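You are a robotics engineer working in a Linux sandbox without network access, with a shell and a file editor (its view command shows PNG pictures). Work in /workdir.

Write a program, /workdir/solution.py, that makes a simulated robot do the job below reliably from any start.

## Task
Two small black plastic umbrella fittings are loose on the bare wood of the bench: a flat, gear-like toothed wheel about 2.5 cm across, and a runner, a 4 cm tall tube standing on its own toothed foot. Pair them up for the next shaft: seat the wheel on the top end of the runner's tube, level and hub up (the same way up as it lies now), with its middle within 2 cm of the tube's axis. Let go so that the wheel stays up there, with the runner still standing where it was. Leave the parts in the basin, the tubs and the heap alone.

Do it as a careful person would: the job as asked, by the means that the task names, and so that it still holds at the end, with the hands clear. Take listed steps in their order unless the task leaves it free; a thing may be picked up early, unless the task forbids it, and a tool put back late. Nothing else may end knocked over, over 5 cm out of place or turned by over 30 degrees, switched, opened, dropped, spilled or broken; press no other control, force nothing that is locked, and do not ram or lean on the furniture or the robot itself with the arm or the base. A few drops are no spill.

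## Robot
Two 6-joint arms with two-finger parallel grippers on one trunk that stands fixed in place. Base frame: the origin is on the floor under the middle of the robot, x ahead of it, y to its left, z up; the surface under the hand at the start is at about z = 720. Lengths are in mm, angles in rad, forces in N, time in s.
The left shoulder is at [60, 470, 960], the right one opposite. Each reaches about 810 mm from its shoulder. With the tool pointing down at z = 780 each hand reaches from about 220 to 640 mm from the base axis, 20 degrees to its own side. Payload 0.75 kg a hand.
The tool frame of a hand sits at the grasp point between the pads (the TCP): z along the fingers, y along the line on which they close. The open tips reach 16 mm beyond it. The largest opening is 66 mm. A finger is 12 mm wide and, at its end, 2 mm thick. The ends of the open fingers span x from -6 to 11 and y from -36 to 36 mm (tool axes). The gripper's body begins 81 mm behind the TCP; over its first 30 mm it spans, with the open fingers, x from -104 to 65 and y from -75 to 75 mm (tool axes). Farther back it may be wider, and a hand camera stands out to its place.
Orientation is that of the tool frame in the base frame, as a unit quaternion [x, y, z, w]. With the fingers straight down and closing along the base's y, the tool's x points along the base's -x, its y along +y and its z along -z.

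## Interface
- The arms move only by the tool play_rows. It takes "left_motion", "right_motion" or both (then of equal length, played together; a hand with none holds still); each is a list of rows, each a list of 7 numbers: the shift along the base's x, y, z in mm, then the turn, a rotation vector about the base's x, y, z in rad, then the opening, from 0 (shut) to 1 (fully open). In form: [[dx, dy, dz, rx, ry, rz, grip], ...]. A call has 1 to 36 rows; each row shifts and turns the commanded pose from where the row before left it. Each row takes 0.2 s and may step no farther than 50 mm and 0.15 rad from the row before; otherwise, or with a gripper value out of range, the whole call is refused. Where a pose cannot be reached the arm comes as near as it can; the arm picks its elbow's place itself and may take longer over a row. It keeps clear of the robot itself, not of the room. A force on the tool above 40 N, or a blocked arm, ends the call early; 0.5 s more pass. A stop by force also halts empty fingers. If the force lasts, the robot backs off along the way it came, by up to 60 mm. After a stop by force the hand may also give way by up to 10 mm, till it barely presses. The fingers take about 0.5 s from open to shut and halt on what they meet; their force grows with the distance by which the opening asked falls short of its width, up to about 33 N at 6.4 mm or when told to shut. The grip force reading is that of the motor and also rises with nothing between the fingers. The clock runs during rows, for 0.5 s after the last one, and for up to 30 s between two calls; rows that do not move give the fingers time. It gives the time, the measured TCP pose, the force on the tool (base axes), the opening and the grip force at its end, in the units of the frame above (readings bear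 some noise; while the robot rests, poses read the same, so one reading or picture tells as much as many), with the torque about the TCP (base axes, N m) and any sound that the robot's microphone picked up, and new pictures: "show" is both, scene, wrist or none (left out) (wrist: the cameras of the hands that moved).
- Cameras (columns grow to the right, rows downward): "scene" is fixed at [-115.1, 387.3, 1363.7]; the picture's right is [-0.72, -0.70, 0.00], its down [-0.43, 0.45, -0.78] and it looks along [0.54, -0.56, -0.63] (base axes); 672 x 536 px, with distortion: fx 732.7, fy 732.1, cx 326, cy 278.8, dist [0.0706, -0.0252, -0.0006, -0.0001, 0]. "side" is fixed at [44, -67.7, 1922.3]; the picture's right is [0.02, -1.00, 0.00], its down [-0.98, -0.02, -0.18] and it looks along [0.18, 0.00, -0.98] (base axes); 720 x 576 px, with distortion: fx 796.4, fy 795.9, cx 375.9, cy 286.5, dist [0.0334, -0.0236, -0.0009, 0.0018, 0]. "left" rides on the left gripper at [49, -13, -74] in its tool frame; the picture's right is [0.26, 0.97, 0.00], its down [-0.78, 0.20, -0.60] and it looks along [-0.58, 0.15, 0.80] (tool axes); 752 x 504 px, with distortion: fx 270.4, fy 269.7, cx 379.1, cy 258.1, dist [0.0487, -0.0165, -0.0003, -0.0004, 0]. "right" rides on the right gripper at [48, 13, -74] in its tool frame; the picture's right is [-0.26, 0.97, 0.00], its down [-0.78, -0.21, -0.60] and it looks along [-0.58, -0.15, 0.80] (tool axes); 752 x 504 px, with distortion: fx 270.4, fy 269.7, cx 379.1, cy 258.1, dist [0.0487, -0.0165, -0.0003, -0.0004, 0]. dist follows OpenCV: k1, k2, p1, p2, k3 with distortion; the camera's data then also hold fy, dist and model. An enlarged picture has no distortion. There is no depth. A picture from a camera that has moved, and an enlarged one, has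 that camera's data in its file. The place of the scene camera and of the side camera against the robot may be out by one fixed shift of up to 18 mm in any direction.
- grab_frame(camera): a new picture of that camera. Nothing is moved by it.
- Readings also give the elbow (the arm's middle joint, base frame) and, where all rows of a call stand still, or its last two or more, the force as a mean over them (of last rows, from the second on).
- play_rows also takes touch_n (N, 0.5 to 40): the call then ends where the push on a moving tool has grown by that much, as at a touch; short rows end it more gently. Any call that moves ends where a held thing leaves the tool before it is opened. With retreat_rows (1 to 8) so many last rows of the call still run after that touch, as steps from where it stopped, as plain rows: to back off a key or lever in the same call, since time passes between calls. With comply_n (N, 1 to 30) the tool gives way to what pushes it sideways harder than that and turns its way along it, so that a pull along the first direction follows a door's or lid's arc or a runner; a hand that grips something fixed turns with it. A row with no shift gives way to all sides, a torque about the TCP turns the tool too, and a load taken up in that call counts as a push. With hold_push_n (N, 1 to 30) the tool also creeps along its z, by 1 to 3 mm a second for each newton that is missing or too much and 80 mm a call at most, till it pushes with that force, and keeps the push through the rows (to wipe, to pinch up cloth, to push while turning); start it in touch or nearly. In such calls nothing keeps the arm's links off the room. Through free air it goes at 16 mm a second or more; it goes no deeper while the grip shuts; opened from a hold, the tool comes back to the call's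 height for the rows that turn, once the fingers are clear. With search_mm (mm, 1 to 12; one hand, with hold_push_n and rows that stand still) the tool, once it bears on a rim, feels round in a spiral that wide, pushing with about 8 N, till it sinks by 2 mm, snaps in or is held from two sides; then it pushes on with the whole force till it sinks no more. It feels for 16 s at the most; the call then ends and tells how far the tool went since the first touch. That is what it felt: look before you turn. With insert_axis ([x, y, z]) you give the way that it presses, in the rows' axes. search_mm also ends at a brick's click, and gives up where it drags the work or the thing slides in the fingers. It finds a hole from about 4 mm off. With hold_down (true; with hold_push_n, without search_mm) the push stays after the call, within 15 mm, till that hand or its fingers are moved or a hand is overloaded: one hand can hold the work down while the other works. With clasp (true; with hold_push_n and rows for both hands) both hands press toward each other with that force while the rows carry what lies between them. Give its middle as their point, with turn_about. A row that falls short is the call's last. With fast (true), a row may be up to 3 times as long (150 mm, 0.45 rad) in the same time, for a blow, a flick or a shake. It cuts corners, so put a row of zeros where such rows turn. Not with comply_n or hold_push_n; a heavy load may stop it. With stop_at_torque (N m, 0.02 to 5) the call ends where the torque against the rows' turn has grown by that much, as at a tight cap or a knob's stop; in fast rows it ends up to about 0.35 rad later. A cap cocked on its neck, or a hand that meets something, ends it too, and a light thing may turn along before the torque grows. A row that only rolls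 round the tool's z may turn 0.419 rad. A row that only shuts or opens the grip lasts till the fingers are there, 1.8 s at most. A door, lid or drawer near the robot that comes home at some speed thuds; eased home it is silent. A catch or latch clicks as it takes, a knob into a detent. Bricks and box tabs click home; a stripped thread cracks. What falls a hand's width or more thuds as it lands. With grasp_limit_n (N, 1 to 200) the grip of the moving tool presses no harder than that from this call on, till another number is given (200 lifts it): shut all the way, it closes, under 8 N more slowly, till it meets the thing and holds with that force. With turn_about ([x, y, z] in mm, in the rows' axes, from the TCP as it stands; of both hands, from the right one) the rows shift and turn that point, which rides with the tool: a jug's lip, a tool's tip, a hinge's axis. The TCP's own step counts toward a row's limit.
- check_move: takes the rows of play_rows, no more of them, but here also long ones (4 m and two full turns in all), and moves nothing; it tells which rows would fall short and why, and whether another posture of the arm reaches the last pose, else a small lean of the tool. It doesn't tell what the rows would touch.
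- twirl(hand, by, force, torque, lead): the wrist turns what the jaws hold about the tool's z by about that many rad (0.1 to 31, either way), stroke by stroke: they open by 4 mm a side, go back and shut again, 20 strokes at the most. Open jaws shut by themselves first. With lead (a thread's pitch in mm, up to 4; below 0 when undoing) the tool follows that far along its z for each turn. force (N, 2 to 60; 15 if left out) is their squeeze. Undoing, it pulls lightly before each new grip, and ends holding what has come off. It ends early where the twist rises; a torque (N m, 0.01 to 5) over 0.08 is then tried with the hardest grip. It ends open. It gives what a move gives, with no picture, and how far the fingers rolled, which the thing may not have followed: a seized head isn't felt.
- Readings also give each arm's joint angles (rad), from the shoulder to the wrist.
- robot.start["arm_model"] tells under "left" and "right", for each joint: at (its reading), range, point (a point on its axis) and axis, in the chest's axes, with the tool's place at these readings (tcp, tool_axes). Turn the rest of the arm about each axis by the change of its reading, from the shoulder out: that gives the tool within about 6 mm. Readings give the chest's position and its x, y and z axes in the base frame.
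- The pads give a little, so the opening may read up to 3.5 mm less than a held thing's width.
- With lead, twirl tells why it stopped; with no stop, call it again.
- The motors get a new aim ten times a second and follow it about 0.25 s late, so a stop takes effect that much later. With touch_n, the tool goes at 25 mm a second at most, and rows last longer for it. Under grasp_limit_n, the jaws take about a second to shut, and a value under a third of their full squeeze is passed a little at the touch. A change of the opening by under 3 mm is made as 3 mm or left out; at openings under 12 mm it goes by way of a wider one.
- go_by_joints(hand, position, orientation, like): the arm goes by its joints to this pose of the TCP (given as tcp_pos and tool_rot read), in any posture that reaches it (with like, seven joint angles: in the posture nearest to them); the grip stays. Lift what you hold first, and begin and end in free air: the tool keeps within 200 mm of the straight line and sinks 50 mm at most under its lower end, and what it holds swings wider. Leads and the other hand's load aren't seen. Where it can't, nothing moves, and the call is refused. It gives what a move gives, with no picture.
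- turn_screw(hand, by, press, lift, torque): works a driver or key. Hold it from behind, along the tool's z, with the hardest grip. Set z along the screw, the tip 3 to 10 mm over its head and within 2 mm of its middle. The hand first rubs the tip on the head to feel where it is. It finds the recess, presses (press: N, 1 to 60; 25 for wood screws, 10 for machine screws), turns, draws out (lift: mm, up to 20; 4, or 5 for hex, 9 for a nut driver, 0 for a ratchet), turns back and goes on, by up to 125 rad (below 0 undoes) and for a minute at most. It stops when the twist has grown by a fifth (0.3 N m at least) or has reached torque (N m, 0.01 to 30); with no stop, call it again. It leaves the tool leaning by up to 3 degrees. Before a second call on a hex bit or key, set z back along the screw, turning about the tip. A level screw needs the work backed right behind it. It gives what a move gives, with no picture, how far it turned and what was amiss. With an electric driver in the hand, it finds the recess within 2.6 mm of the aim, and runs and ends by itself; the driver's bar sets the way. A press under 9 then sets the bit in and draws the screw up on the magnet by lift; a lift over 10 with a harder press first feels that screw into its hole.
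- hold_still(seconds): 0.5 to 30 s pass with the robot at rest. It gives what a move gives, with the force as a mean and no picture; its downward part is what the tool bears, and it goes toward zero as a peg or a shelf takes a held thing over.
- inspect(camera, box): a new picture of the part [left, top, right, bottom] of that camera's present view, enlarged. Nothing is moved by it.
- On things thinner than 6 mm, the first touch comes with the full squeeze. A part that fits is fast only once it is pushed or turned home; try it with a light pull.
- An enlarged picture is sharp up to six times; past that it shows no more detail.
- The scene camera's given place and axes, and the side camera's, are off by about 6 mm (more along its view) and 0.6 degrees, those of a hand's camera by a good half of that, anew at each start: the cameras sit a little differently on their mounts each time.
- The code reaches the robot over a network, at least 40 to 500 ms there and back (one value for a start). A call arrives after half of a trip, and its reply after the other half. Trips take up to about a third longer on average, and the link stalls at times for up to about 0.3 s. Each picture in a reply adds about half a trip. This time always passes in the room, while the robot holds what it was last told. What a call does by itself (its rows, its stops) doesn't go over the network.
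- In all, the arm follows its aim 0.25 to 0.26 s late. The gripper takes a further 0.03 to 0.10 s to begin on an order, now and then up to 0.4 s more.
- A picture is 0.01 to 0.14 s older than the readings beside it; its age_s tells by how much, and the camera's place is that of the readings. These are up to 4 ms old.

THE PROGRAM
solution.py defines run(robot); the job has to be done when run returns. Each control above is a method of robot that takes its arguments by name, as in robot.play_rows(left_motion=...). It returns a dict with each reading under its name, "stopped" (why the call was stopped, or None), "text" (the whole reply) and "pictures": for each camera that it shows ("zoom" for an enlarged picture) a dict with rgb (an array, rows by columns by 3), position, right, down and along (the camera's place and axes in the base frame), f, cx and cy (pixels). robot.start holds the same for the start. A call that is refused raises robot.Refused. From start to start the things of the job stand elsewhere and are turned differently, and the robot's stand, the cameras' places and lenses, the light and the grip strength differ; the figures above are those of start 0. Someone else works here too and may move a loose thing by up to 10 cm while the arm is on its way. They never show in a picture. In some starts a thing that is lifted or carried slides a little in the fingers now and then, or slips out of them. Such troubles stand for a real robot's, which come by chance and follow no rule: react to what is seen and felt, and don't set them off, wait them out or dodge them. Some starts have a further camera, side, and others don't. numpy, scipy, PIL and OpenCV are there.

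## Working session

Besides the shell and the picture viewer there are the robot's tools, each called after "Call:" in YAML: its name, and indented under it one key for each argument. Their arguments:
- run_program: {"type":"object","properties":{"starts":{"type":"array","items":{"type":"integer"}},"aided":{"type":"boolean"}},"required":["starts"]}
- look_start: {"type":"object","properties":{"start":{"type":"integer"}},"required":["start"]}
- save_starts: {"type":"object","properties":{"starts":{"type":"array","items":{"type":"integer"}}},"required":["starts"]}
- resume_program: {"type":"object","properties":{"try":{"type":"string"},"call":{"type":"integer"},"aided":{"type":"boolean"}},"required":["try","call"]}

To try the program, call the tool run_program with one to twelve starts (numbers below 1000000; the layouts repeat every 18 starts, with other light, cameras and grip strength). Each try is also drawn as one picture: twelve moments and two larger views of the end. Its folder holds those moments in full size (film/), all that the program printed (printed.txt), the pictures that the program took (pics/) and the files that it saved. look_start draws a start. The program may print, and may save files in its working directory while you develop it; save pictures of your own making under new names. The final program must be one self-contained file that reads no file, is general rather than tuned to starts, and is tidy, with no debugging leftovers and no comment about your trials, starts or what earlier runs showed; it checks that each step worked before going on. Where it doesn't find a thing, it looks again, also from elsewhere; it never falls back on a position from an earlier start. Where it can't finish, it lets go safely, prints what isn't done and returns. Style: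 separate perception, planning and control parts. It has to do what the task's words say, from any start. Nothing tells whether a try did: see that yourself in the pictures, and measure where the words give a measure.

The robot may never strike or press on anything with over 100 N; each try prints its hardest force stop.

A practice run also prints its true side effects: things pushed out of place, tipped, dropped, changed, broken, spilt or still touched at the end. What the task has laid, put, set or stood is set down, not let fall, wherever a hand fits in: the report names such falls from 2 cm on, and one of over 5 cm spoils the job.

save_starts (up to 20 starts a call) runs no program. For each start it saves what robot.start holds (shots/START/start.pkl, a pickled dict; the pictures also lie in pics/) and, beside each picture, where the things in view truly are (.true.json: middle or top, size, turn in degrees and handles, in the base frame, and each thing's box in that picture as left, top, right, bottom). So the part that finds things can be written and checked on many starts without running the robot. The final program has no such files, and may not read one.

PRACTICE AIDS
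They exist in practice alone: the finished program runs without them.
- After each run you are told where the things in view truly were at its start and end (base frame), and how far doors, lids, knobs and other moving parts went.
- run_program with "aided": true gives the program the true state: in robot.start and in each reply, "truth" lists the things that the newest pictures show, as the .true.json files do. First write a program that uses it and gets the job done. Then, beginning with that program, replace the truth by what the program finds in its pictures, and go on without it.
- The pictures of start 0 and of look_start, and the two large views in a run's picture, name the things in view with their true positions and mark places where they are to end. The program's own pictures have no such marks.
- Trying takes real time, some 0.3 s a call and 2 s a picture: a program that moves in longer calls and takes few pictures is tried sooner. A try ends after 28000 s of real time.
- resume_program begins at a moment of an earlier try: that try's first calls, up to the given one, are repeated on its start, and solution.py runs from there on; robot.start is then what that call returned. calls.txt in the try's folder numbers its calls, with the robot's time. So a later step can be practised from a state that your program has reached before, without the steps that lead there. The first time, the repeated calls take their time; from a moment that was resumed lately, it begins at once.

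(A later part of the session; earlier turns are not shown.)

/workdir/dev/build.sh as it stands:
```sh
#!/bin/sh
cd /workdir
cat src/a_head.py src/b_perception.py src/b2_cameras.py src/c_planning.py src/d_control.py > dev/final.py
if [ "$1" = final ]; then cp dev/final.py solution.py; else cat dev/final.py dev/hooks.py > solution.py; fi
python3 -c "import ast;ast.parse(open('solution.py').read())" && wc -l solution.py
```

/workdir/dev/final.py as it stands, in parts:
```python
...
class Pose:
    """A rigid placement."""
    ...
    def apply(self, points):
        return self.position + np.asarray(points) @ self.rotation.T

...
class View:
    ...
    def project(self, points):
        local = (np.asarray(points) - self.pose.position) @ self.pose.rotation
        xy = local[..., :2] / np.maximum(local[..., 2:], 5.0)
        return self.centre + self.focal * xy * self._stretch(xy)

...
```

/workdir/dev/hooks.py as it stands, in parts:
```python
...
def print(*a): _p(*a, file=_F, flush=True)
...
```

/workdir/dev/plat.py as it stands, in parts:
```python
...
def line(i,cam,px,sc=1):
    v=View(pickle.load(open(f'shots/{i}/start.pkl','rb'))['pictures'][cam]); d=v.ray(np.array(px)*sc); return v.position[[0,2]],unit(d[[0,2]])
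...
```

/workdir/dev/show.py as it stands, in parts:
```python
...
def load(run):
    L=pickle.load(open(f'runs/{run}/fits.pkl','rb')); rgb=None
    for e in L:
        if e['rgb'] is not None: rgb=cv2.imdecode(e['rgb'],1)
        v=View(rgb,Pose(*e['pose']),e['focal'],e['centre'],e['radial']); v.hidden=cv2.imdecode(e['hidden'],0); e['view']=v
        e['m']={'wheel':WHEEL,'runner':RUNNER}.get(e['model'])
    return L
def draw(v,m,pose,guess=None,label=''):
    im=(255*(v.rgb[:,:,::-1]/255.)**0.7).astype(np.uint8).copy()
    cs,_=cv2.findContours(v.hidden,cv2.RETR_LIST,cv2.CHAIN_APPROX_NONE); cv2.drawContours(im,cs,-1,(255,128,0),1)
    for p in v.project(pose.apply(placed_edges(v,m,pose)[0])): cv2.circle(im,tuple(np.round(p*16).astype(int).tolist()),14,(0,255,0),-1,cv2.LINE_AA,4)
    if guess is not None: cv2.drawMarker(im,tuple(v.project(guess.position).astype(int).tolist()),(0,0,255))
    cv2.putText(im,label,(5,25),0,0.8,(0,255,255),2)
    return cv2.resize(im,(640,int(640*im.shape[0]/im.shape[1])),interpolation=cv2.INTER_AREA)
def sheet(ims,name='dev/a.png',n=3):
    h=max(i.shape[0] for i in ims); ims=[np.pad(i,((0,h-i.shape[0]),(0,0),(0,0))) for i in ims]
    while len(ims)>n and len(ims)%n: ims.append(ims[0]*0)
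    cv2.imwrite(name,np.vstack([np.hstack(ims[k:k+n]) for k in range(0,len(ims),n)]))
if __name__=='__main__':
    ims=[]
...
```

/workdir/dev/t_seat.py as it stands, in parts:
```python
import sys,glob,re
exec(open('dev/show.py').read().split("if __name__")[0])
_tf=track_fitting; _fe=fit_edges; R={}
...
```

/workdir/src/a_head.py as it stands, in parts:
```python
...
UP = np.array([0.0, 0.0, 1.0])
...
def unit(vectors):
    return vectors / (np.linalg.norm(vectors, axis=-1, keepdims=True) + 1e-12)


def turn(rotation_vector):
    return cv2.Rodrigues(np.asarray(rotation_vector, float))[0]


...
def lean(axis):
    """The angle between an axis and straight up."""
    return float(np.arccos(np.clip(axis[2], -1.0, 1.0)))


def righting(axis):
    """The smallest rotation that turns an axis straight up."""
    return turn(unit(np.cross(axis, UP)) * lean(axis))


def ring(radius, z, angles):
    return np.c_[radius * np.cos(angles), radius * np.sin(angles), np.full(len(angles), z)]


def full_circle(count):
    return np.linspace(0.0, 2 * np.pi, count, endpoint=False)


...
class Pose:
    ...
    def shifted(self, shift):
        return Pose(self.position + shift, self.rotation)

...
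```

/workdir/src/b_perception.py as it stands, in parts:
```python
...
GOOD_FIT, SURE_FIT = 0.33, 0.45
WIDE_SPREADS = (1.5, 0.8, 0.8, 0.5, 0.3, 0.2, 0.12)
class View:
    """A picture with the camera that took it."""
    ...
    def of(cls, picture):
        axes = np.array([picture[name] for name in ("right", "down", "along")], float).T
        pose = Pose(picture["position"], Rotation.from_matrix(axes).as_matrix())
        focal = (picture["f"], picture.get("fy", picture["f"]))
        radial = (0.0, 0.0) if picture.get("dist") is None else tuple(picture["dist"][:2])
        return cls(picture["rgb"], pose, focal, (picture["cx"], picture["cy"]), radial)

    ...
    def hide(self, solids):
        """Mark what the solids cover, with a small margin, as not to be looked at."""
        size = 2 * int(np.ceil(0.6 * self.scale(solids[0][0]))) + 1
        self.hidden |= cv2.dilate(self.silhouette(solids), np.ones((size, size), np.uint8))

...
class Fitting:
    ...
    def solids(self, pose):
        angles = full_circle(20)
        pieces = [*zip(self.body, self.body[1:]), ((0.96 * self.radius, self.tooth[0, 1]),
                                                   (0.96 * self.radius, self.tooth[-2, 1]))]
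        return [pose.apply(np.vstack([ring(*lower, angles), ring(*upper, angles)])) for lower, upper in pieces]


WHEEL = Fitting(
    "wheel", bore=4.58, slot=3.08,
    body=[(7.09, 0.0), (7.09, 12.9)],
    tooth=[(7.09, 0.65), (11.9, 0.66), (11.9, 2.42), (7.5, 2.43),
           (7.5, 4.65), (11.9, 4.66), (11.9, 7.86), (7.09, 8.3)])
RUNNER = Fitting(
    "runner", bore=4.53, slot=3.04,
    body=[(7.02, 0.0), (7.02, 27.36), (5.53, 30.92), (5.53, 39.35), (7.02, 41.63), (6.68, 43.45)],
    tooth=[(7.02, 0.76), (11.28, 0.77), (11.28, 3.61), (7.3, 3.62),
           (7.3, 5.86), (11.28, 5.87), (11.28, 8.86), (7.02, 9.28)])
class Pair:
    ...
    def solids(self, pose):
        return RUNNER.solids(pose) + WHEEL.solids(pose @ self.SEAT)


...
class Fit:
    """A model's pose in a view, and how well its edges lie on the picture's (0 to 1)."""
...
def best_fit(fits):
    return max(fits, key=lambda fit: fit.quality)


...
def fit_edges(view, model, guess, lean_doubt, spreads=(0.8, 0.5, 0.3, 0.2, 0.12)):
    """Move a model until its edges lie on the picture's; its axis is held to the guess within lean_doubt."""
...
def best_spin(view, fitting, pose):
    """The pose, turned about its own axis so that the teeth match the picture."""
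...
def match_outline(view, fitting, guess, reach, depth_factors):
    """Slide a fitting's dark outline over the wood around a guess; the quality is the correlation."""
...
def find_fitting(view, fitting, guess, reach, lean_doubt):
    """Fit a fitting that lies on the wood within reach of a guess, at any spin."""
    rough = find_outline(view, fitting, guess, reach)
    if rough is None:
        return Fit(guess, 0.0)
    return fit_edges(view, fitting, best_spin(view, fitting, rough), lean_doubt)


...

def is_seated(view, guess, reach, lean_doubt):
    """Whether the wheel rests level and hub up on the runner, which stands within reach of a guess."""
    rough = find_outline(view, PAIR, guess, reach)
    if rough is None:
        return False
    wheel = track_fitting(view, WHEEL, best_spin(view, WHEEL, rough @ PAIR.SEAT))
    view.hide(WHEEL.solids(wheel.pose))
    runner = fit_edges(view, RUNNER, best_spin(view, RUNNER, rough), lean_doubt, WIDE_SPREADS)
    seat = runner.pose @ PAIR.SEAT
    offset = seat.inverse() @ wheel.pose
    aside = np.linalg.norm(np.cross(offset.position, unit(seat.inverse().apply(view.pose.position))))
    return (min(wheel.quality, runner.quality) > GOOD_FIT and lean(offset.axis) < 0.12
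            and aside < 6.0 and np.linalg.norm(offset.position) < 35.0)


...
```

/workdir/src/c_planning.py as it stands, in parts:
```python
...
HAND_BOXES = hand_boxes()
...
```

View /workdir/dev/a.png

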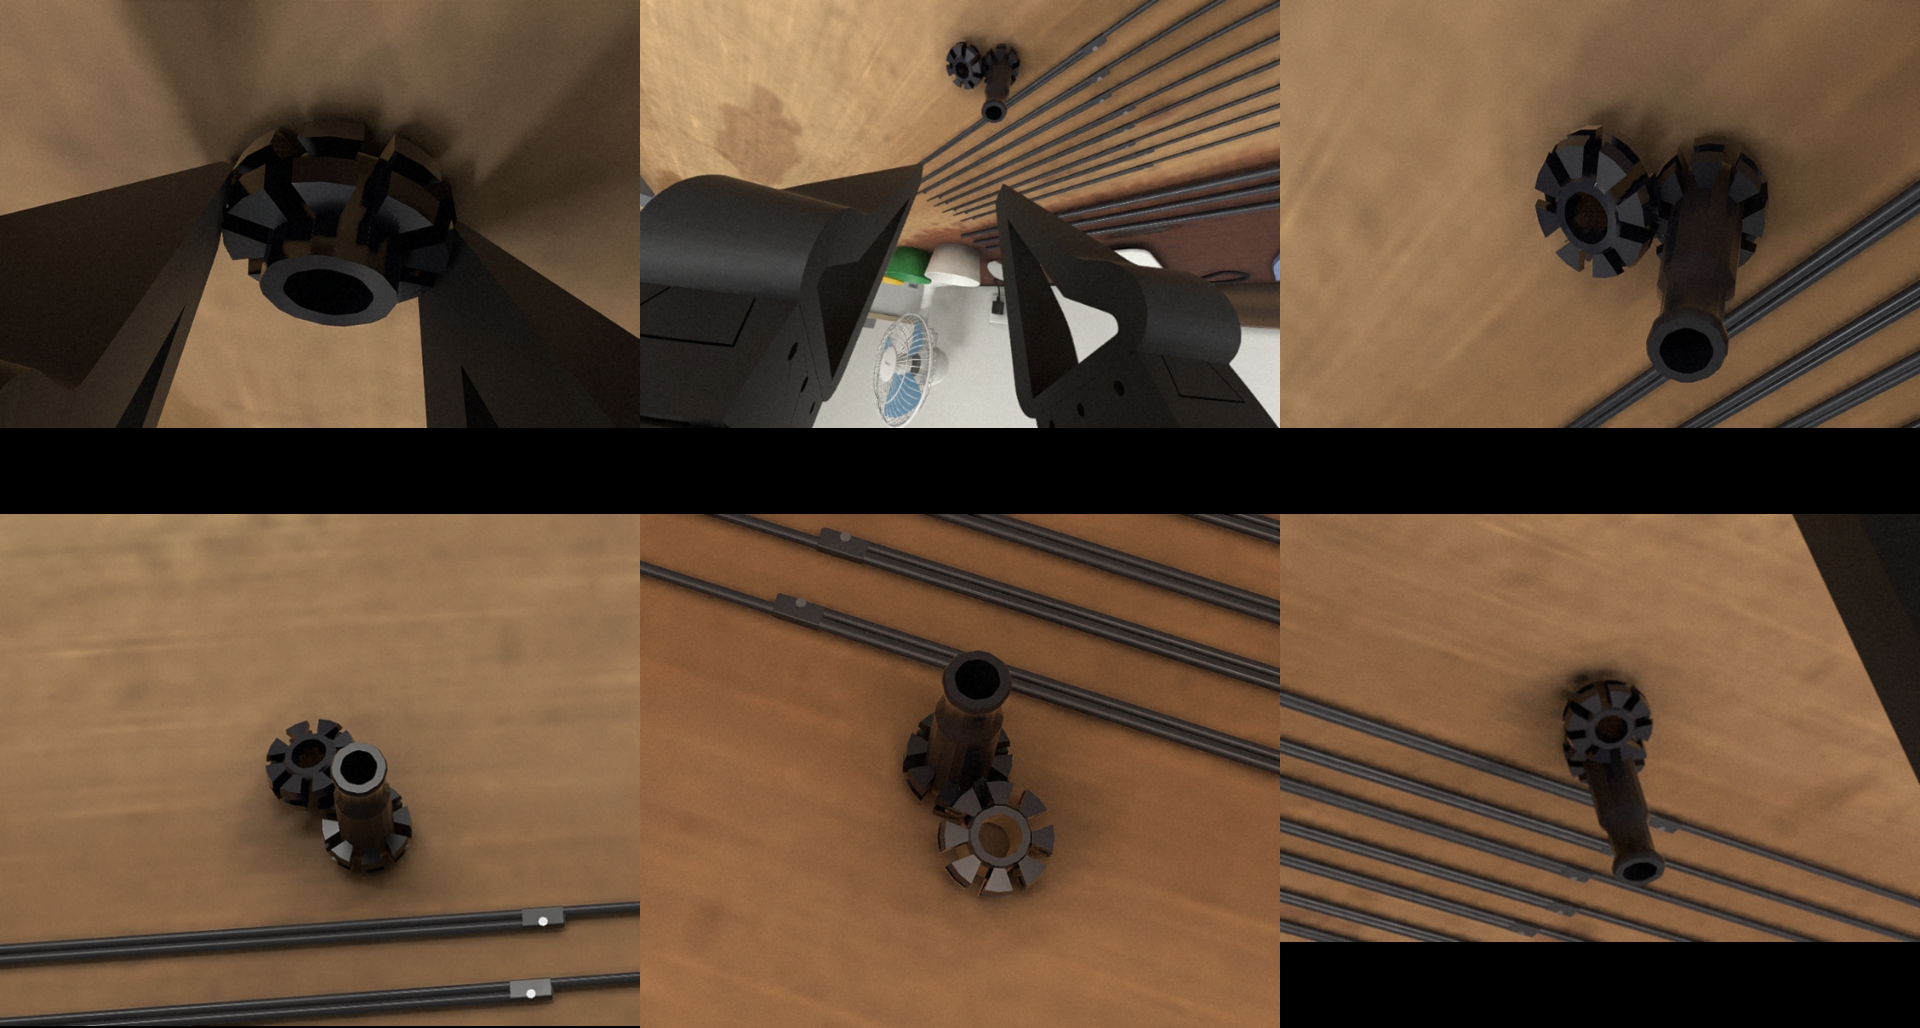

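```bash
cd /workdir; python3 - <<'EOF'
import glob,re,numpy as np
for f in sorted(glob.glob('runs/01[0-3]_*/log.txt')):
    G=[]
    out=[]
    for l in open(f):
        if l.startswith('  grip ['):
            v=[float(x) for x in re.findall(r'-?\d+\.?\d*',l)]; G.append(v)
        if l.startswith('plan') and G: out.append(G); G=[]
    out.append(G)
    for G in out:
        if len(G)>1:
            G=np.array(G); print(f[5:-8], 'n',len(G),'pos range',np.ptp(G[:,:3],axis=0).round(1),'axis range',np.ptp(G[:,3:5],axis=0).round(1),'w',G[:,6].min(),G[:,6].max())
EOF
python3 - <<'EOF'
import pickle
s=pickle.load(open('/workdir/shots/0/start.pkl','rb')); print(s['arm_model']['left'])
EOF
```

```text
010_start0 n 14 pos range [0.2 0.  0.4] axis range [0.2 0.2] w 23.1 23.1
010_start10 n 6 pos range [0.1 0.  0.1] axis range [0.1 0.1] w 22.8 22.8
010_start2 n 15 pos range [0.1 0.  0.1] axis range [0.1 0.2] w 23.1 23.1
011_start2 n 8 pos range [0.1 0.  0.1] axis range [0.2 0.1] w 23.1 23.1
011_start3 n 9 pos range [0.2 0.1 0.1] axis range [0.1 0.1] w 23.1 23.1
011_start9 n 5 pos range [0.1 0.1 0.1] axis range [0.2 0.2] w 23.0 23.0
012_start19 n 6 pos range [0.2 0.1 0.1] axis range [0.1 0.1] w 23.2 23.2
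012_start22 n 5 pos range [1.2 0.  2.4] axis range [0.1 0.1] w 22.9 22.9
012_start23 n 6 pos range [0.2 0.1 0.1] axis range [0.2 0.1] w 23.1 23.1
012_start23 n 5 pos range [0.  0.1 0.1] axis range [0.2 0.3] w 23.1 23.1
012_start23 n 5 pos range [0.  0.  0.1] axis range [0.2 0.1] w 23.1 23.1
012_start23 n 5 pos range [0.  0.  0.1] axis range [0.1 0.2] w 23.1 23.1
012_start23 n 5 pos range [0.  0.1 0. ] axis range [0.2 0.2] w 23.1 23.1
012_start23 n 5 pos range [0.  0.  0.1] axis range [0.2 0.1] w 23.1 23.1
012_start23 n 5 pos range [0.1 0.  0.1] axis range [0.1 0. ] w 23.1 23.1
012_start23 n 5 pos range [0.1 0.  0.1] axis range [0.  0.1] w 23.1 23.1
012_start23 n 5 pos range [0. 0. 0.] axis range [0.1 0. ] w 23.1 23.1
012_start23 n 5 pos range [0.1 0.  0. ] axis range [0.1 0.1] w 23.1 23.1
012_start23 n 8 pos range [0.1 0.1 0.1] axis range [0.3 0.2] w 23.1 23.1
012_start25 n 6 pos range [0.2 0.1 0.1] axis range [0.2 0.1] w 23.2 23.2
012_start29 n 5 pos range [0.1 0.  0.1] axis range [0.2 0. ] w 23.2 23.2
012_start29 n 5 pos range [0.1 0.  0.2] axis range [0.3 0. ] w 23.2 23.2
012_start29 n 5 pos range [0. 0. 0.] axis range [0.  0.1] w 23.2 23.2
012_start30 n 5 pos range [0.1 0.  0.1] axis range [0.1 0.1] w 23.2 23.2
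012_start31 n 5 pos range [1.7 0.  3.5] axis range [0.4 0.4] w 23.0 23.2
012_start33 n 5 pos range [0.1 0.1 0.2] axis range [0.1 0.1] w 22.9 23.1
013_start36 n 5 pos range [0.1 0.  0.3] axis range [0.  0.1] w 23.2 23.2
013_start37 n 5 pos range [0.1 0.  0.1] axis range [0.2 0.2] w 23.2 23.2
013_start38 n 5 pos range [0. 0. 0.] axis range [0.2 0. ] w 23.0 23.0
013_start40 n 5 pos range [0.2 0.  0.1] axis range [0.1 0. ] w 23.0 23.0
013_start41 n 5 pos range [0.1 0.  0.2] axis range [0.5 0.1] w 23.1 23.1
013_start42 n 5 pos range [0.1 0.1 0.1] axis range [0.1 0.1] w 23.2 23.2
013_start43 n 6 pos range [0.2 0.1 0.2] axis range [0.2 0.1] w 23.1 23.2
013_start44 n 5 pos range [0.1 0.  0. ] axis range [0.1 0.1] w 23.0 23.2
013_start45 n 9 pos range [0.1 0.1 0.1] axis range [0.2 0.2] w 22.7 22.7
013_start46 n 5 pos range [0.2 0.  0.2] axis range [0.2 0.1] w 23.1 23.2
013_start47 n 5 pos range [0.1 0.1 0.1] axis range [0.1 0.1] w 23.0 23.0
{'at': [0.76166, 0.36181, 0.0, 1.43588, 0.0014, 1.35839, 0.75992], 'range': [[-3.05433, 3.05433], [-1.81514, 1.22173], [0.0, 0.0], [0.03491, 3.10669], [-3.05433, 3.05433], [-1.8326, 2.19911], [-3.05433, 3.05433]], 'point': [[60.0, 470.0, -48.1], [60.0, 470.0, 0.0], [60.0, 470.0, 0.0], [177.1, 358.3, 259.5], [318.2, 223.8, 214.5], [388.7, 156.6, 192.0], [387.5, 157.5, 87.3]], 'axis': [[0.0, 0.0, -1.0], [0.6901, 0.7237, 0.0], [0.0, 0.0, 0.0], [0.6901, 0.7237, 0.0], [-0.7052, 0.6724, 0.2249], [0.6899, 0.7239, -0.0013], [0.0114, -0.009, 0.9999]], 'slides': [False, False, False, False, False, False, False], 'tcp': [386.5, 158.4, -7.7], 'tool_axes': [[-0.9999, 0.0006, 0.0106], [0.0007, 1.0, 0.009], [-0.0106, 0.009, -0.9999]]}
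```

```bash
cd /workdir; python3 - <<'EOF'
import cv2,numpy as np,glob
ims=[]
for f in ['runs/013_start39/film/'+x for x in sorted(__import__('os').listdir('runs/013_start39/film'))]:
    print(f, cv2.imread(f).shape)
EOF
```

```text
runs/013_start39/film/00_0s.png (400, 640, 3)
runs/013_start39/film/01_10s.png (400, 640, 3)
runs/013_start39/film/02_25s.png (400, 640, 3)
runs/013_start39/film/03_36s.png (400, 640, 3)
runs/013_start39/film/04_52s.png (400, 640, 3)
runs/013_start39/film/05_62s.png (400, 640, 3)
runs/013_start39/film/06_77s.png (400, 640, 3)
runs/013_start39/film/07_86s.png (400, 640, 3)
runs/013_start39/film/08_100s.png (400, 640, 3)
runs/013_start39/film/09_106s.png (400, 640, 3)
runs/013_start39/film/10_118s.png (400, 640, 3)
runs/013_start39/film/11_127s.png (400, 640, 3)
```

```bash
cd /workdir; for r in 012_start22 012_start31 013_start39; do echo == $r; grep -E "^plan|^  grip |sweep| move|grip call" runs/$r/log.txt | sed 's/ | j .*//' | cut -c1-130 | sed -n '3,24p'; done
```

```text
== 012_start22
plan left tilt 30 cost 0.9 swivel 30 [488.9  23.4 720. ] [454.  -76.3 720. ] clutter 0
 sweep left to [463.4  30.9 809. ] n 19 miss [-3.5  4.4 17.4] [0.9 1.  0.3]
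 grip call 11 t 21.1 [(36.1, 0.1), (66.0, 0.1)]
 move [ 16.5   2.3 -37.6] [ 0.1 -0.9 -0.4] -> miss [ 0.2  0.2 -0.2] [-0.3  0.1  0.4]
 move [ 12.6  -5.2 -30.1] [ 0.6 -0.1 -0.4] -> miss [-0.1 -1.2  0.4] [ 0.1 -0.2 -0.6]
 move [ -0.4   1.2 -15.4] [-0.5  0.2  0.6] -> miss [-0.1 -0.6  0.3] [ 0.1 -0.2  0.1]
 move [ 0.2  0.2 -6.1] [-0.2  0.2 -0.1] -> miss [-1.5  0.5  0.1] [0.2 0.3 0.1]
 grip call 25 t 40.2 [(22.9, 19.2), (66.0, 0.1)]
  grip [ 5.3  0.5 19.4] axis [-28.3  -0.  -49.8] w 22.9
 move [ 0.   0.  67.3] [ 0.  0. -0.] -> miss [-0.1 -0.8 -6.1] [0.7 0.6 0.2]
 sweep left to [456.9 -66.9 806.9] n 10 miss [ 0.1  4.3 16.1] [1.1 0.7 0.6]
  grip [ 6.5  0.5 21.8] axis [-28.4  -0.1 -49.8] w 22.9
 move [ -3.3  -2.1 -24.2] [-0.9 -0.5 -0. ] -> miss [-0.5  1.8 -2.5] [ 0.3 -0.1  0. ]
  grip [ 6.5  0.5 21.8] axis [-28.4  -0.1 -49.7] w 22.9
 move [ 0.7 -2.  -9.7] [-0.5  0.2  0. ] -> miss [ 1.4  1.2 -0.5] [ 0.2 -0.3 -0.2]
  grip [ 6.5  0.5 21.8] axis [-28.4   0.  -49.8] w 22.9
 move [-1.9 -1.1 -3.8] [0.1 0.4 0. ] -> miss [ 0.5 -1.2  0.6] [-0.5 -0.2  0.3]
  grip [ 6.5  0.5 21.8] axis [-28.3  -0.1 -49.8] w 22.9
 grip call 40 t 61.3 [(35.9, 0.1), (66.0, 0.1)]
 move [ 0.  0. 25.] [ 0. -0.  0.] -> miss [-0.2 -0.1 -3.1] [ 0.5  0.4 -0.1]
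 sweep left to [380. 420. 940.] n 23 miss [-1.8  0.2 14.6] [ 0.3  1.6 -0.1]
== 012_start31
plan left tilt 30 cost 0.3 swivel 45 [495.5 115.7 720. ] [ 363.6 -136.7  720. ] clutter 38
 sweep left to [469.  113.1 809. ] n 17 miss [-3.7  4.3 17.7] [0.4 0.9 0.1]
 grip call 11 t 16.1 [(35.6, 0.1), (66.0, 0.1)]
 move [ 21.8  10.3 -38.1] [-2.3 -0.5 -0.2] -> miss [ 0.1 -0.9 -1.2] [-0.1 -0.2  0.1]
 move [ 13.4   1.7 -29.7] [-0.1 -0.  -0.1] -> miss [-0.4  0.6  1. ] [ 0.1  0.4 -0. ]
 move [  0.1  -1.2 -15.3] [-0.  -0.4  0. ] -> miss [-0.2 -1.1  0.1] [ 0.2 -0.  -0.2]
 move [ 0.3  1.3 -6.1] [-0.1  0.2  0.2] -> miss [ 0.8 -0.4  1.2] [-0.2 -0.2 -0.1]
 grip call 21 t 25.6 [(23.2, 15.8), (66.0, 0.1)]
  grip [ 7.1  0.5 18.7] axis [-29.   -0.2 -49.4] w 23.2
 move [ 0.   0.  66.6] [-0. -0.  0.] -> miss [ 0.7 -0.1 -2.8] [0.5 0.4 0.3]
 sweep left to [ 361.7 -134.   808.2] n 16 miss [-0.4  4.2 14.6] [1.  0.2 0.4]
  grip [ 8.7  0.5 22.1] axis [-29.3   0.2 -49.3] w 23.0
 move [ 12.8  13.4 -18.5] [-0.6  0.1  0. ] -> miss [ 0.8 -0.1  1. ] [-0.4 -0.2  0.1]
  grip [ 8.7  0.5 22.2] axis [-29.2   0.1 -49.3] w 23.0
 move [ -1.4  -0.2 -12.3] [ 0.4  0.1 -0. ] -> miss [ 1.2 -0.6  0.8] [-0.3 -0.3 -0. ]
  grip [ 8.8  0.5 22.1] axis [-29.3   0.1 -49.3] w 23.0
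 move [-1.2  0.3 -5.4] [ 0.4  0.4 -0. ] -> miss [ 0.7  0.3 -0.1] [-0.1 -0.2  0.1]
  grip [ 8.8  0.5 22. ] axis [-29.4   0.  -49.2] w 23.0
 grip call 37 t 39.7 [(36.1, 0.0), (66.0, 0.2)]
 move [ 0.  0. 25.] [-0.  0.  0.] -> miss [ 1.2  1.1 -3.1] [0.7 0.2 0.4]
 sweep left to [380. 420. 940.] n 25 miss [-4.4 -0.5 12.1] [ 0.4  2.  -0. ]
 sweep left to [320. 230. 870.] n 11 miss [-4.4  4.1 20.4] [0.7 0.4 0.3]
== 013_start39
plan left tilt 30 cost 0.6 swivel -61 [341.  137.6 720. ] [499.   -6.8 720. ] clutter 0
 sweep left to [350.2 162.5 809. ] n 24 miss [-3.1  3.3 20.3] [0.6 0.6 0.4]
 grip call 11 t 21.6 [(36.0, 0.1), (66.0, 0.1)]
 move [  0.2  -3.3 -42.9] [-0.  -1.5 -0.1] -> miss [ 0.5 -1.2  1.1] [-0.4 -0.3 -0.2]
 move [ -4.6 -12.2 -30.8] [0.3 0.7 0.2] -> miss [-0.2  1.  -0.3] [ 0.1 -0.  -0.3]
 move [  0.7  -0.9 -14.9] [-0.  -0.   0.3] -> miss [ 0.8 -1.2 -0.7] [0.2 0.1 0.3]
 move [-0.8  1.2 -5.2] [-0.3 -0.2 -0.3] -> miss [ 1.  -1.2  1.2] [-0.1 -0.2  0.1]
 grip call 21 t 35.5 [(23.1, 19.0), (66.0, 0.0)]
  grip [ 6.8  0.4 19.2] axis [-28.6  -0.1 -49.6] w 23.1
 move [ 0.   0.  68.1] [ 0. -0.  0.] -> miss [ 1.4 -1.5  3.2] [-0.1 -0.1 -0.1]
 grip call 25 t 44.1 [(0.0, 1.5), (66.0, 0.1)]
 grip call 26 t 45.5 [(36.0, 0.1), (66.0, 0.2)]
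 sweep left to [380. 420. 940.] n 20 miss [ 1.2 -2.5 16.3] [ 0.2  1.3 -0.2]
 sweep left to [320. 230. 870.] n 11 miss [-2.7  4.5 21.6] [0.8 0.8 0.4]
 sweep left to [440. 150. 870.] n 9 miss [-4.1  2.9 18.3] [ 0.9  0.7 -0.4]
 sweep left to [330.  40. 870.] n 9 miss [ 0.9  3.3 17.9] [1.1 0.4 0.2]
 sweep left to [380. 420. 940.] n 18 miss [ 1.3 -3.7 16.1] [ 0.4  1.8 -0.2]
 sweep right to [ 320. -230.  870.] n 11 miss [-3.2 -4.  18.3] [-1.1  1.  -0.7]
 sweep right to [ 440. -150.  870.] n 9 miss [-5.8 -0.2 15.9] [-1.2  1.2 -0.1]
 sweep right to [330. -40. 870.] n 9 miss [-3.4 -4.  15.2] [-1.7  0.7 -0.6]
 sweep right to [ 380. -420.  940.] n 18 miss [-0.6  0.2 11.8] [-0.5  2.1 -0.1]
```

```bash
cd /workdir; cat src/a_head.py src/b_perception.py src/b2_cameras.py src/c_planning.py > solution.py; cat >> solution.py <<'EOF'
import pickle
def run(robot):
    cam = View.of(robot.start['pictures']['scene']); out = []
    r = robot.go_by_joints(hand='right', position=[380,-420,980], orientation=[0,1,0,0])
    y = cam.pose.axis; z = cam.pose.rotation[:,0]
    for sy in (1, -1):
        R = np.c_[np.cross(sy*y, z), sy*y, z]
        pos = cam.pose.position + 680*y + 70*z
        try:
            r = robot.go_by_joints(hand='left', position=pos.tolist(), orientation=Rotation.from_matrix(R).as_quat().tolist())
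        except robot.Refused as e:
            print(e); continue
        p = robot.inspect(camera='scene', box=[150,130,500,410])['pictures']['zoom']
        out.append((r['left_tcp_pos'], r['left_tool_rot'], dict(p)))
        print(r['left_tcp_pos'], r['left_joint angles'])
    pickle.dump(out, open('side.pkl','wb'))
EOF
```

```text
(no output)
```

Call:
run_program:
  starts: [3]
  aided: true

```text
start 3: the program ran to its end; ended at 8 s after 5 calls; force stops 0; side effects: none; picture: runs/014_start3/film.png
truly, at the start (base frame, mm): fallen notch middle [344.0, 147.0, 726.0], turned 114.0 degrees; upright runner in the heap middle [501.0, 2.0, 742.0], turned 28.0 degrees; stretcher middle [528.0, -61.0, 721.0], turned to 0.0 degrees (shut 0.0, open 165.0); spare end of the tie wire of the set middle [306.0, 402.0, 721.0], turned -175.0 degrees; spare end of the tie wire of the set middle [289.0, 400.0, 721.0], turned to -0.0 degrees (shut -130.0, open 130.0); stretcher middle [546.0, -65.0, 721.0], turned to 0.0 degrees (shut 0.0, open 165.0); spare end of the tie wire of the set middle [273.0, 399.0, 721.0], turned to -0.0 degrees (shut -130.0, open 130.0); stretcher middle [562.0, -69.0, 721.0], turned to 0.0 degrees (shut 0.0, open 165.0); stretcher middle [580.0, -61.0, 721.0], turned to 0.0 degrees (shut 0.0, open 165.0); stretcher middle [596.0, -65.0, 721.0], turned to 0.0 degrees (shut 0.0, open 165.0); umbrella rib middle [525.0, 83.0, 721.0], turned -90.0 degrees; stretcher middle [614.0, -69.0, 721.0], turned to 0.0 degrees (shut 0.0, open 165.0); umbrella rib middle [543.0, 79.0, 721.0], turned -90.0 degrees; stretcher middle [630.0, -61.0, 721.0], turned to 0.0 degrees (shut 0.0, open 165.0); umbrella rib middle [559.0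, 75.0, 721.0], turned -90.0 degrees; umbrella rib middle [577.0, 83.0, 721.0], turned -90.0 degrees
truly, at the end (base frame, mm): fallen notch middle [344.0, 147.0, 726.0], turned 114.0 degrees; upright runner in the heap middle [501.0, 2.0, 742.0], turned 28.0 degrees; umbrella rib middle [525.0, 83.0, 721.0], turned -90.0 degrees; umbrella rib middle [543.0, 79.0, 721.0], turned -90.0 degrees; umbrella rib middle [559.0, 75.0, 721.0], turned -90.0 degrees; umbrella rib middle [577.0, 83.0, 721.0], turned -90.0 degrees; umbrella rib middle [593.0, 79.0, 721.0], turned -90.0 degrees; umbrella rib middle [611.0, 75.0, 721.0], turned -90.0 degrees; umbrella rib middle [627.0, 83.0, 721.0], turned -90.0 degrees; spare end of the tie wire of the set middle [306.0, 402.0, 721.0], turned -175.0 degrees; stretcher middle [528.0, -61.0, 721.0], turned to 0.0 degrees (shut 0.0, open 165.0); spare end of the tie wire of the set middle [289.0, 400.0, 721.0], turned to -0.0 degrees (shut -130.0, open 130.0); spare end of the tie wire of the set middle [273.0, 399.0, 721.0], turned to -0.0 degrees (shut -130.0, open 130.0); umbrella rib middle [645.0, 79.0, 721.0], turned -90.0 degrees; stretcher middle [546.0, -65.0, 721.0], turned to 0.0 degrees (shut 0.0, open 165.0); stretcher middle [562.0, -69.0, 721.0], turned to 0.0 degrees (shut 0.0, open 165.0)
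truly, parts that move: stretcher turns from 0 (shut) to 165 (open) degrees: 0 at the start, 0 to 0 on the way, 0 at the end; spare end of the tie wire of the set turns from -130 (shut) to 130 (open) degrees: -0 at the start, -0 to -0 on the way, -0 at the end; stretcher turns from 0 (shut) to 165 (open) degrees: 0 at the start, 0 to 0 on the way, 0 at the end; spare end of the tie wire of the set turns from -130 (shut) to 130 (open) degrees: -0 at the start, -0 to -0 on the way, -0 at the end; stretcher turns from 0 (shut) to 165 (open) degrees: 0 at the start, 0 to 0 on the way, 0 at the end; stretcher turns from 0 (shut) to 165 (open) degrees: 0 at the start, 0 to 0 on the way, 0 at the end; stretcher turns from 0 (shut) to 165 (open) degrees: 0 at the start, 0 to 0 on the way, 0 at the end; stretcher turns from 0 (shut) to 165 (open) degrees: 0 at the start, 0 to 0 on the way, 0 at the end
[384.2, 155.2, 829.6] [1.15, 1.166, 0.0, 1.105, -1.173, 1.998, 2.909]
[384.2, 154.0, 829.4] [1.152, 1.173, 0.0, 1.096, -1.178, 2.005, -0.229]
```

```bash
cd /workdir; dev/build.sh >/dev/null; cat > dev/t_side.py <<'EOF'
exec(open('dev/show.py').read().split("if __name__")[0]); exec(open('src/c_planning.py').read())
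ims=[]
for pos,q,p in pickle.load(open('runs/014_start3/side.pkl','rb')):
    v=View.of(p); T=Pose(pos,Rotation.from_quat(q).as_matrix())
    im=cv2.resize((255*(v.rgb[:,:,::-1]/255.)**0.5).astype(np.uint8),None,fx=1.4,fy=1.4)
    P=lambda x,y,z: tuple((v.project(T.apply((x,y,z)))*1.4).astype(int).tolist())
    for lo,hi in HAND_BOXES[-5:]:
        c=[P(lo[0],0,lo[2]),P(hi[0],0,lo[2]),P(hi[0],0,hi[2]),P(lo[0],0,hi[2])]
        cv2.polylines(im,[np.array(c)],True,(0,255,0),1)
    cv2.circle(im,P(3.1,0,16),3,(0,0,255),-1); cv2.circle(im,P(49,-13,-74),3,(255,0,0),-1)
    for a in (40,45,50,55,-40,-45,-50,-55):
        t=np.radians(a); d=np.array([np.sign(a)*np.cos(t),0,-abs(np.sin(t))]); e=np.array([3.1,0,16])+160*d
        cv2.line(im,P(3.1,0,16),P(*e),(0,255,255),1); cv2.putText(im,str(a),P(*e),0,0.4,(0,255,255))
    ims.append(im)
sheet(ims,n=2)
EOF
python3 dev/t_side.py
```

```text
(no output)
```

View /workdir/dev/a.png

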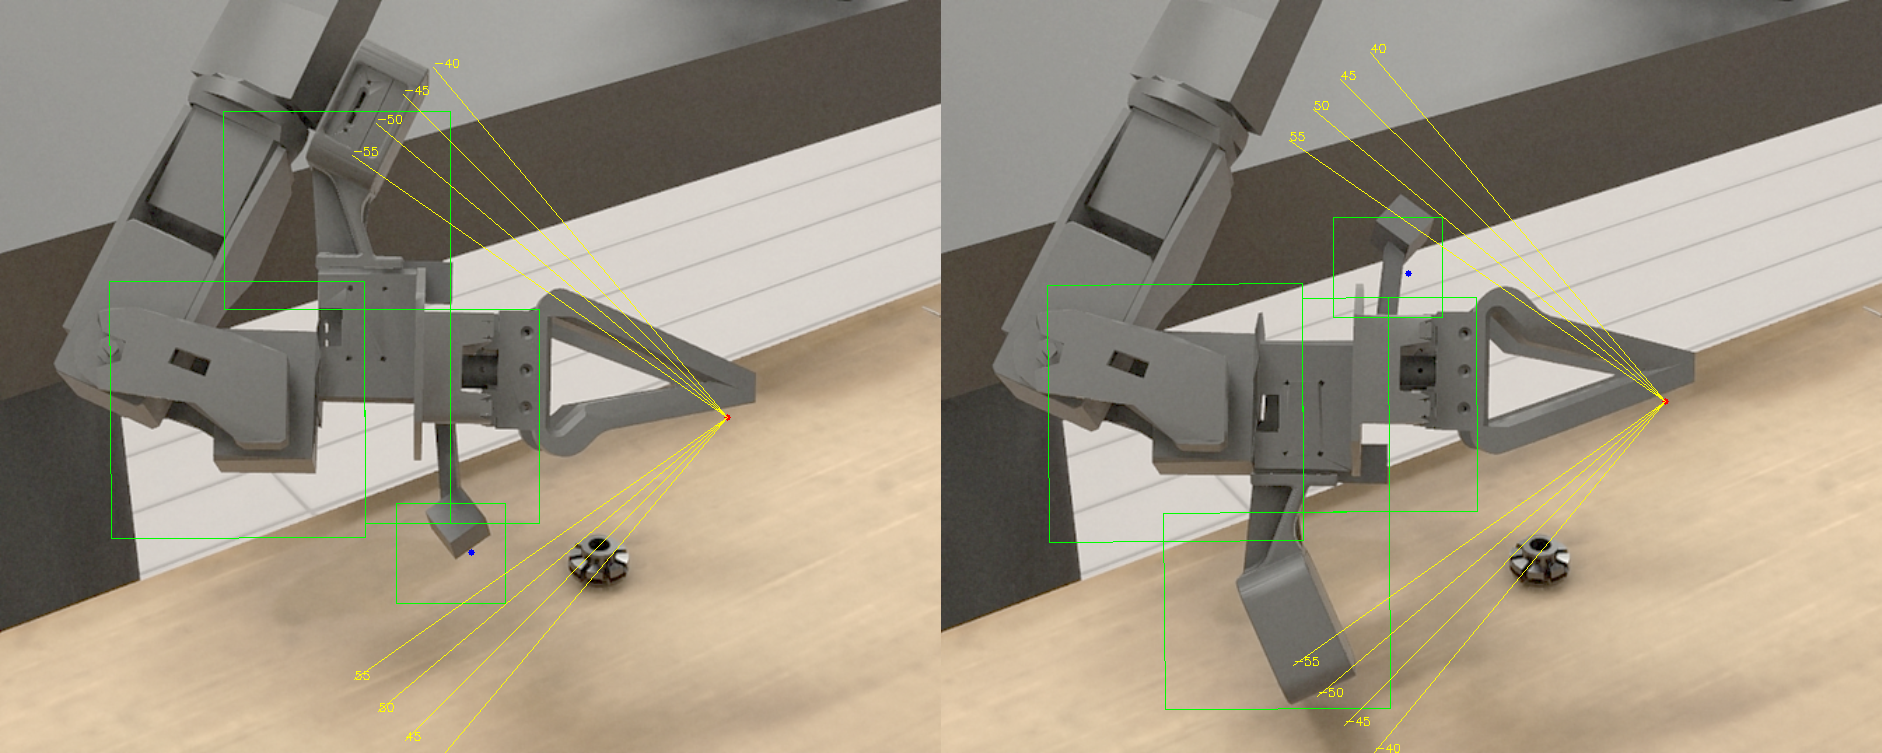

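```bash
cd /workdir; cp -r src dev/src_v013; python3 - <<'EOF'
p='src/a_head.py'; s=open(p).read()
old=s[s.index('def righting('):s.index('def ring(')]
new='''def aligning(axis, target):
    """The smallest rotation that turns an axis onto a target."""
    return turn(unit(np.cross(axis, target)) * np.arccos(np.clip(axis @ target, -1.0, 1.0)))


def wrapped(angle):
    return (angle + np.pi) % (2 * np.pi) - np.pi


'''
s=s.replace(old,new); open(p,'w').write(s)

p='src/b_perception.py'; s=open(p).read()
s=s.replace('''        return [pose.apply(np.vstack([ring(*lower, angles), ring(*upper, angles)])) for lower, upper in pieces]

''','''        return [pose.apply(np.vstack([ring(*lower, angles), ring(*upper, angles)])) for lower, upper in pieces]

    def floor(self, pose):
        """The height of its lowest point."""
        return np.vstack(self.solids(pose))[:, 2].min()

    def resting(self, rotation):
        """Its pose when it lies on the origin, so rotated."""
        pose = Pose(-rotation @ self.middle, rotation)
        return pose.shifted(-UP * self.floor(pose))

''')
s=s.replace('''def is_seated(''','''def find_fallen_wheel(view, place, reach):
    """Fit a wheel that lies within reach of a place, whichever way up."""
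    rotations = [np.eye(3), turn((np.pi, 0.0, 0.0))]
    for tip, count in ((0.5, 7), (np.pi / 2, 14), (np.pi - 0.6, 8)):
        rotations += [turn(axis) for axis in ring(tip, 0.0, full_circle(count))]
    fits = []
    for rotation in rotations:
        rough = match_outline(view, WHEEL, WHEEL.resting(rotation).shifted(place), reach, (1.0,))
        if rough.quality > 0.5:
            fits.append(fit_edges(view, WHEEL, best_spin(view, WHEEL, rough.pose), 0.5, WIDE_SPREADS[:3]))
    likeliest = sorted(fits, key=lambda fit: -fit.quality)[:5]
    return best_fit([Fit(Pose(place), 0.0)] + [
        fit_edges(view, WHEEL, best_spin(view, WHEEL, fit.pose), 0.5, WIDE_SPREADS[1:]) for fit in likeliest])


def is_seated(''')
open(p,'w').write(s)
EOF
cat > dev/t_fall.py <<'EOF'
import time
exec(open('dev/show.py').read().split("if __name__")[0])
L=load('013_start39'); ims=[]
for k in range(14,43):
    e=L[k]; v=e['view']; place=np.array(e['guess'][0]); t=time.time()
    r=find_fitting(v,RUNNER,Pose(place),30.0,e['args'][1])
    if r.quality>GOOD_FIT: v.hide(RUNNER.solids(r.pose))
    f=find_fallen_wheel(v,place,25.0)
    print(k,place,'runner %.2f'%r.quality,r.pose.position,'wheel %.2f'%f.quality,f.pose.apply(WHEEL.middle),np.round(f.pose.axis,2).tolist(),'%.0f'%np.degrees(lean(f.pose.axis)),'%.1fs'%(time.time()-t))
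    if k in (14,16,18,19,20,21,30,32,39): ims.append(draw(v,WHEEL,f.pose,None,f'{k} {f.quality:.2f}'))
sheet(ims)
EOF
python3 dev/t_fall.py
```

```text
14 [486.7  -7.2 720. ] runner 0.51 [504.1   3.6 713.5] wheel 0.46 [488.4  -9.8 718.5] [0.28, 0.21, -0.94] 160 3.7s
15 [520.5 -15.  720. ] runner 0.49 [504.1   3.6 713.4] wheel 0.17 [495.5 -23.7 705.5] [0.33, 0.05, 0.94] 19 1.0s
16 [483.7 -17.2 720. ] runner 0.53 [491.3  -7.5 700.1] wheel 0.49 [464.5 -21.9 682.4] [0.28, 0.18, -0.94] 161 3.7s
17 [525.2 102.7 720. ] runner 0.13 [467.7  84.2 824.1] wheel 0.18 [481.3  88.4 806.9] [0.45, 0.15, -0.88] 152 4.3s
18 [496.7  -2.8 720. ] runner 0.23 [493.6  -4.  723.1] wheel 0.55 [509.9  -2.7 698.4] [0.44, 0.03, -0.9] 154 1.6s
19 [483.6 -18.6 720. ] runner 0.53 [491.1  -7.4 699.8] wheel 0.49 [465.2 -21.8 684.1] [0.28, 0.18, -0.94] 161 3.8s
20 [509.5   9.1 720. ] runner 0.46 [513.2  10.2 714. ] wheel 0.55 [511.9  -2.5 694.2] [0.44, 0.03, -0.9] 154 3.6s
21 [491.8   2.2 720. ] runner 0.51 [495.8  -6.4 708.7] wheel 0.30 [485.2   7.6 737.3] [-0.68, 0.25, -0.68] 133 1.0s
22 [527.2 -44.7 720. ] runner 0.29 [470.1  22.4 737.5] wheel 0.26 [549.3 -71.1 704.7] [-0.67, 0.11, -0.73] 137 1.9s
23 [483.6 -18.6 720. ] runner 0.53 [491.   -7.5 699.4] wheel 0.48 [465.  -21.9 683.5] [0.28, 0.18, -0.94] 161 3.6s
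24 [509.5   9.1 720. ] runner 0.47 [513.1  10.2 714.1] wheel 0.55 [511.9  -2.5 694.1] [0.44, 0.03, -0.9] 154 4.0s
25 [483.6 -18.6 720. ] runner 0.53 [491.1  -7.5 699.7] wheel 0.49 [465.  -21.9 683.7] [0.28, 0.17, -0.94] 161 3.7s
26 [346.2 190.2 720. ] runner 0.15 [427.3 169.2 857.1] wheel 0.20 [400.3 176.3 814.8] [0.41, -0.07, 0.91] 25 3.5s
27 [509.5   9.1 720. ] runner 0.46 [513.   10.1 714.4] wheel 0.55 [511.9  -2.5 694.2] [0.44, 0.03, -0.9] 154 4.0s
28 [523.7 279.6 720. ] runner 0.10 [636.  361.  490.2] wheel 0.15 [533.8 286.2 700.9] [-0.54, 0.27, 0.79] 37 3.5s
29 [483.7 -17.2 720. ] runner 0.53 [491.1  -7.5 699.6] wheel 0.48 [464.4 -22.  682.2] [0.28, 0.17, -0.95] 161 3.6s
30 [487.2 -31.6 720. ] runner 0.22 [458.6 -62.1 748.9] wheel 0.46 [508.2  -7.9 697.2] [0.25, 0.14, -0.96] 163 3.9s
31 [ 593.2 -480.3  720. ] runner 0.00 [ 593.2 -480.3  720. ] wheel 0.19 [ 610.6 -492.2  709.5] [-0.88, 0.47, 0.02] 89 3.3s
32 [483.5 -18.  720. ] runner 0.54 [491.3  -7.4 700. ] wheel 0.49 [464.6 -21.9 682.8] [0.28, 0.17, -0.94] 161 3.9s
33 [509.5   9.1 720. ] runner 0.47 [513.2  10.2 714. ] wheel 0.55 [511.9  -2.5 694.1] [0.44, 0.03, -0.9] 154 4.0s
34 [483.6 -18.6 720. ] runner 0.53 [491.   -7.5 699.3] wheel 0.48 [465.3 -21.8 684.4] [0.28, 0.17, -0.94] 161 3.7s
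35 [ 362. -240.  720.] runner 0.14 [ 425.6 -206.5  831.9] wheel 0.16 [ 383.9 -228.   760.4] [0.34, 0.11, 0.93] 21 3.1s
36 [509.5   9.1 720. ] runner 0.46 [512.9  10.1 714.5] wheel 0.53 [512.4  -2.5 693.1] [0.44, 0.03, -0.9] 154 3.8s
37 [ 519.1 -231.   720. ] runner 0.10 [ 629.3 -292.8  488.4] wheel 0.14 [ 489.7 -219.9  780.3] [0.39, -0.58, -0.71] 135 3.9s
38 [496.7  -2.8 720. ] runner 0.46 [513.2  10.2 714.1] wheel 0.52 [512.6  -2.5 692.8] [0.44, 0.03, -0.9] 154 3.6s
39 [504.4 -10.8 720. ] runner 0.22 [578.9  11.  634.1] wheel 0.28 [488.9 -19.7 744.9] [-0.65, -0.2, 0.74] 42 3.2s
40 [483.7 -17.2 720. ] runner 0.53 [491.   -7.5 699.5] wheel 0.48 [464.4 -22.  682.2] [0.28, 0.18, -0.94] 161 3.4s
41 [368.8 -89.3 720. ] runner 0.11 [349.3 -83.3 766. ] wheel 0.14 [346.6 -82.7 784.7] [0.26, -0.11, -0.96] 164 3.7s
42 [335.7 -18.4 720. ] runner 0.11 [288.9 -20.4 887.4] wheel 0.20 [317.  -23.9 785.3] [0.54, 0.82, 0.18] 80 2.7s
```

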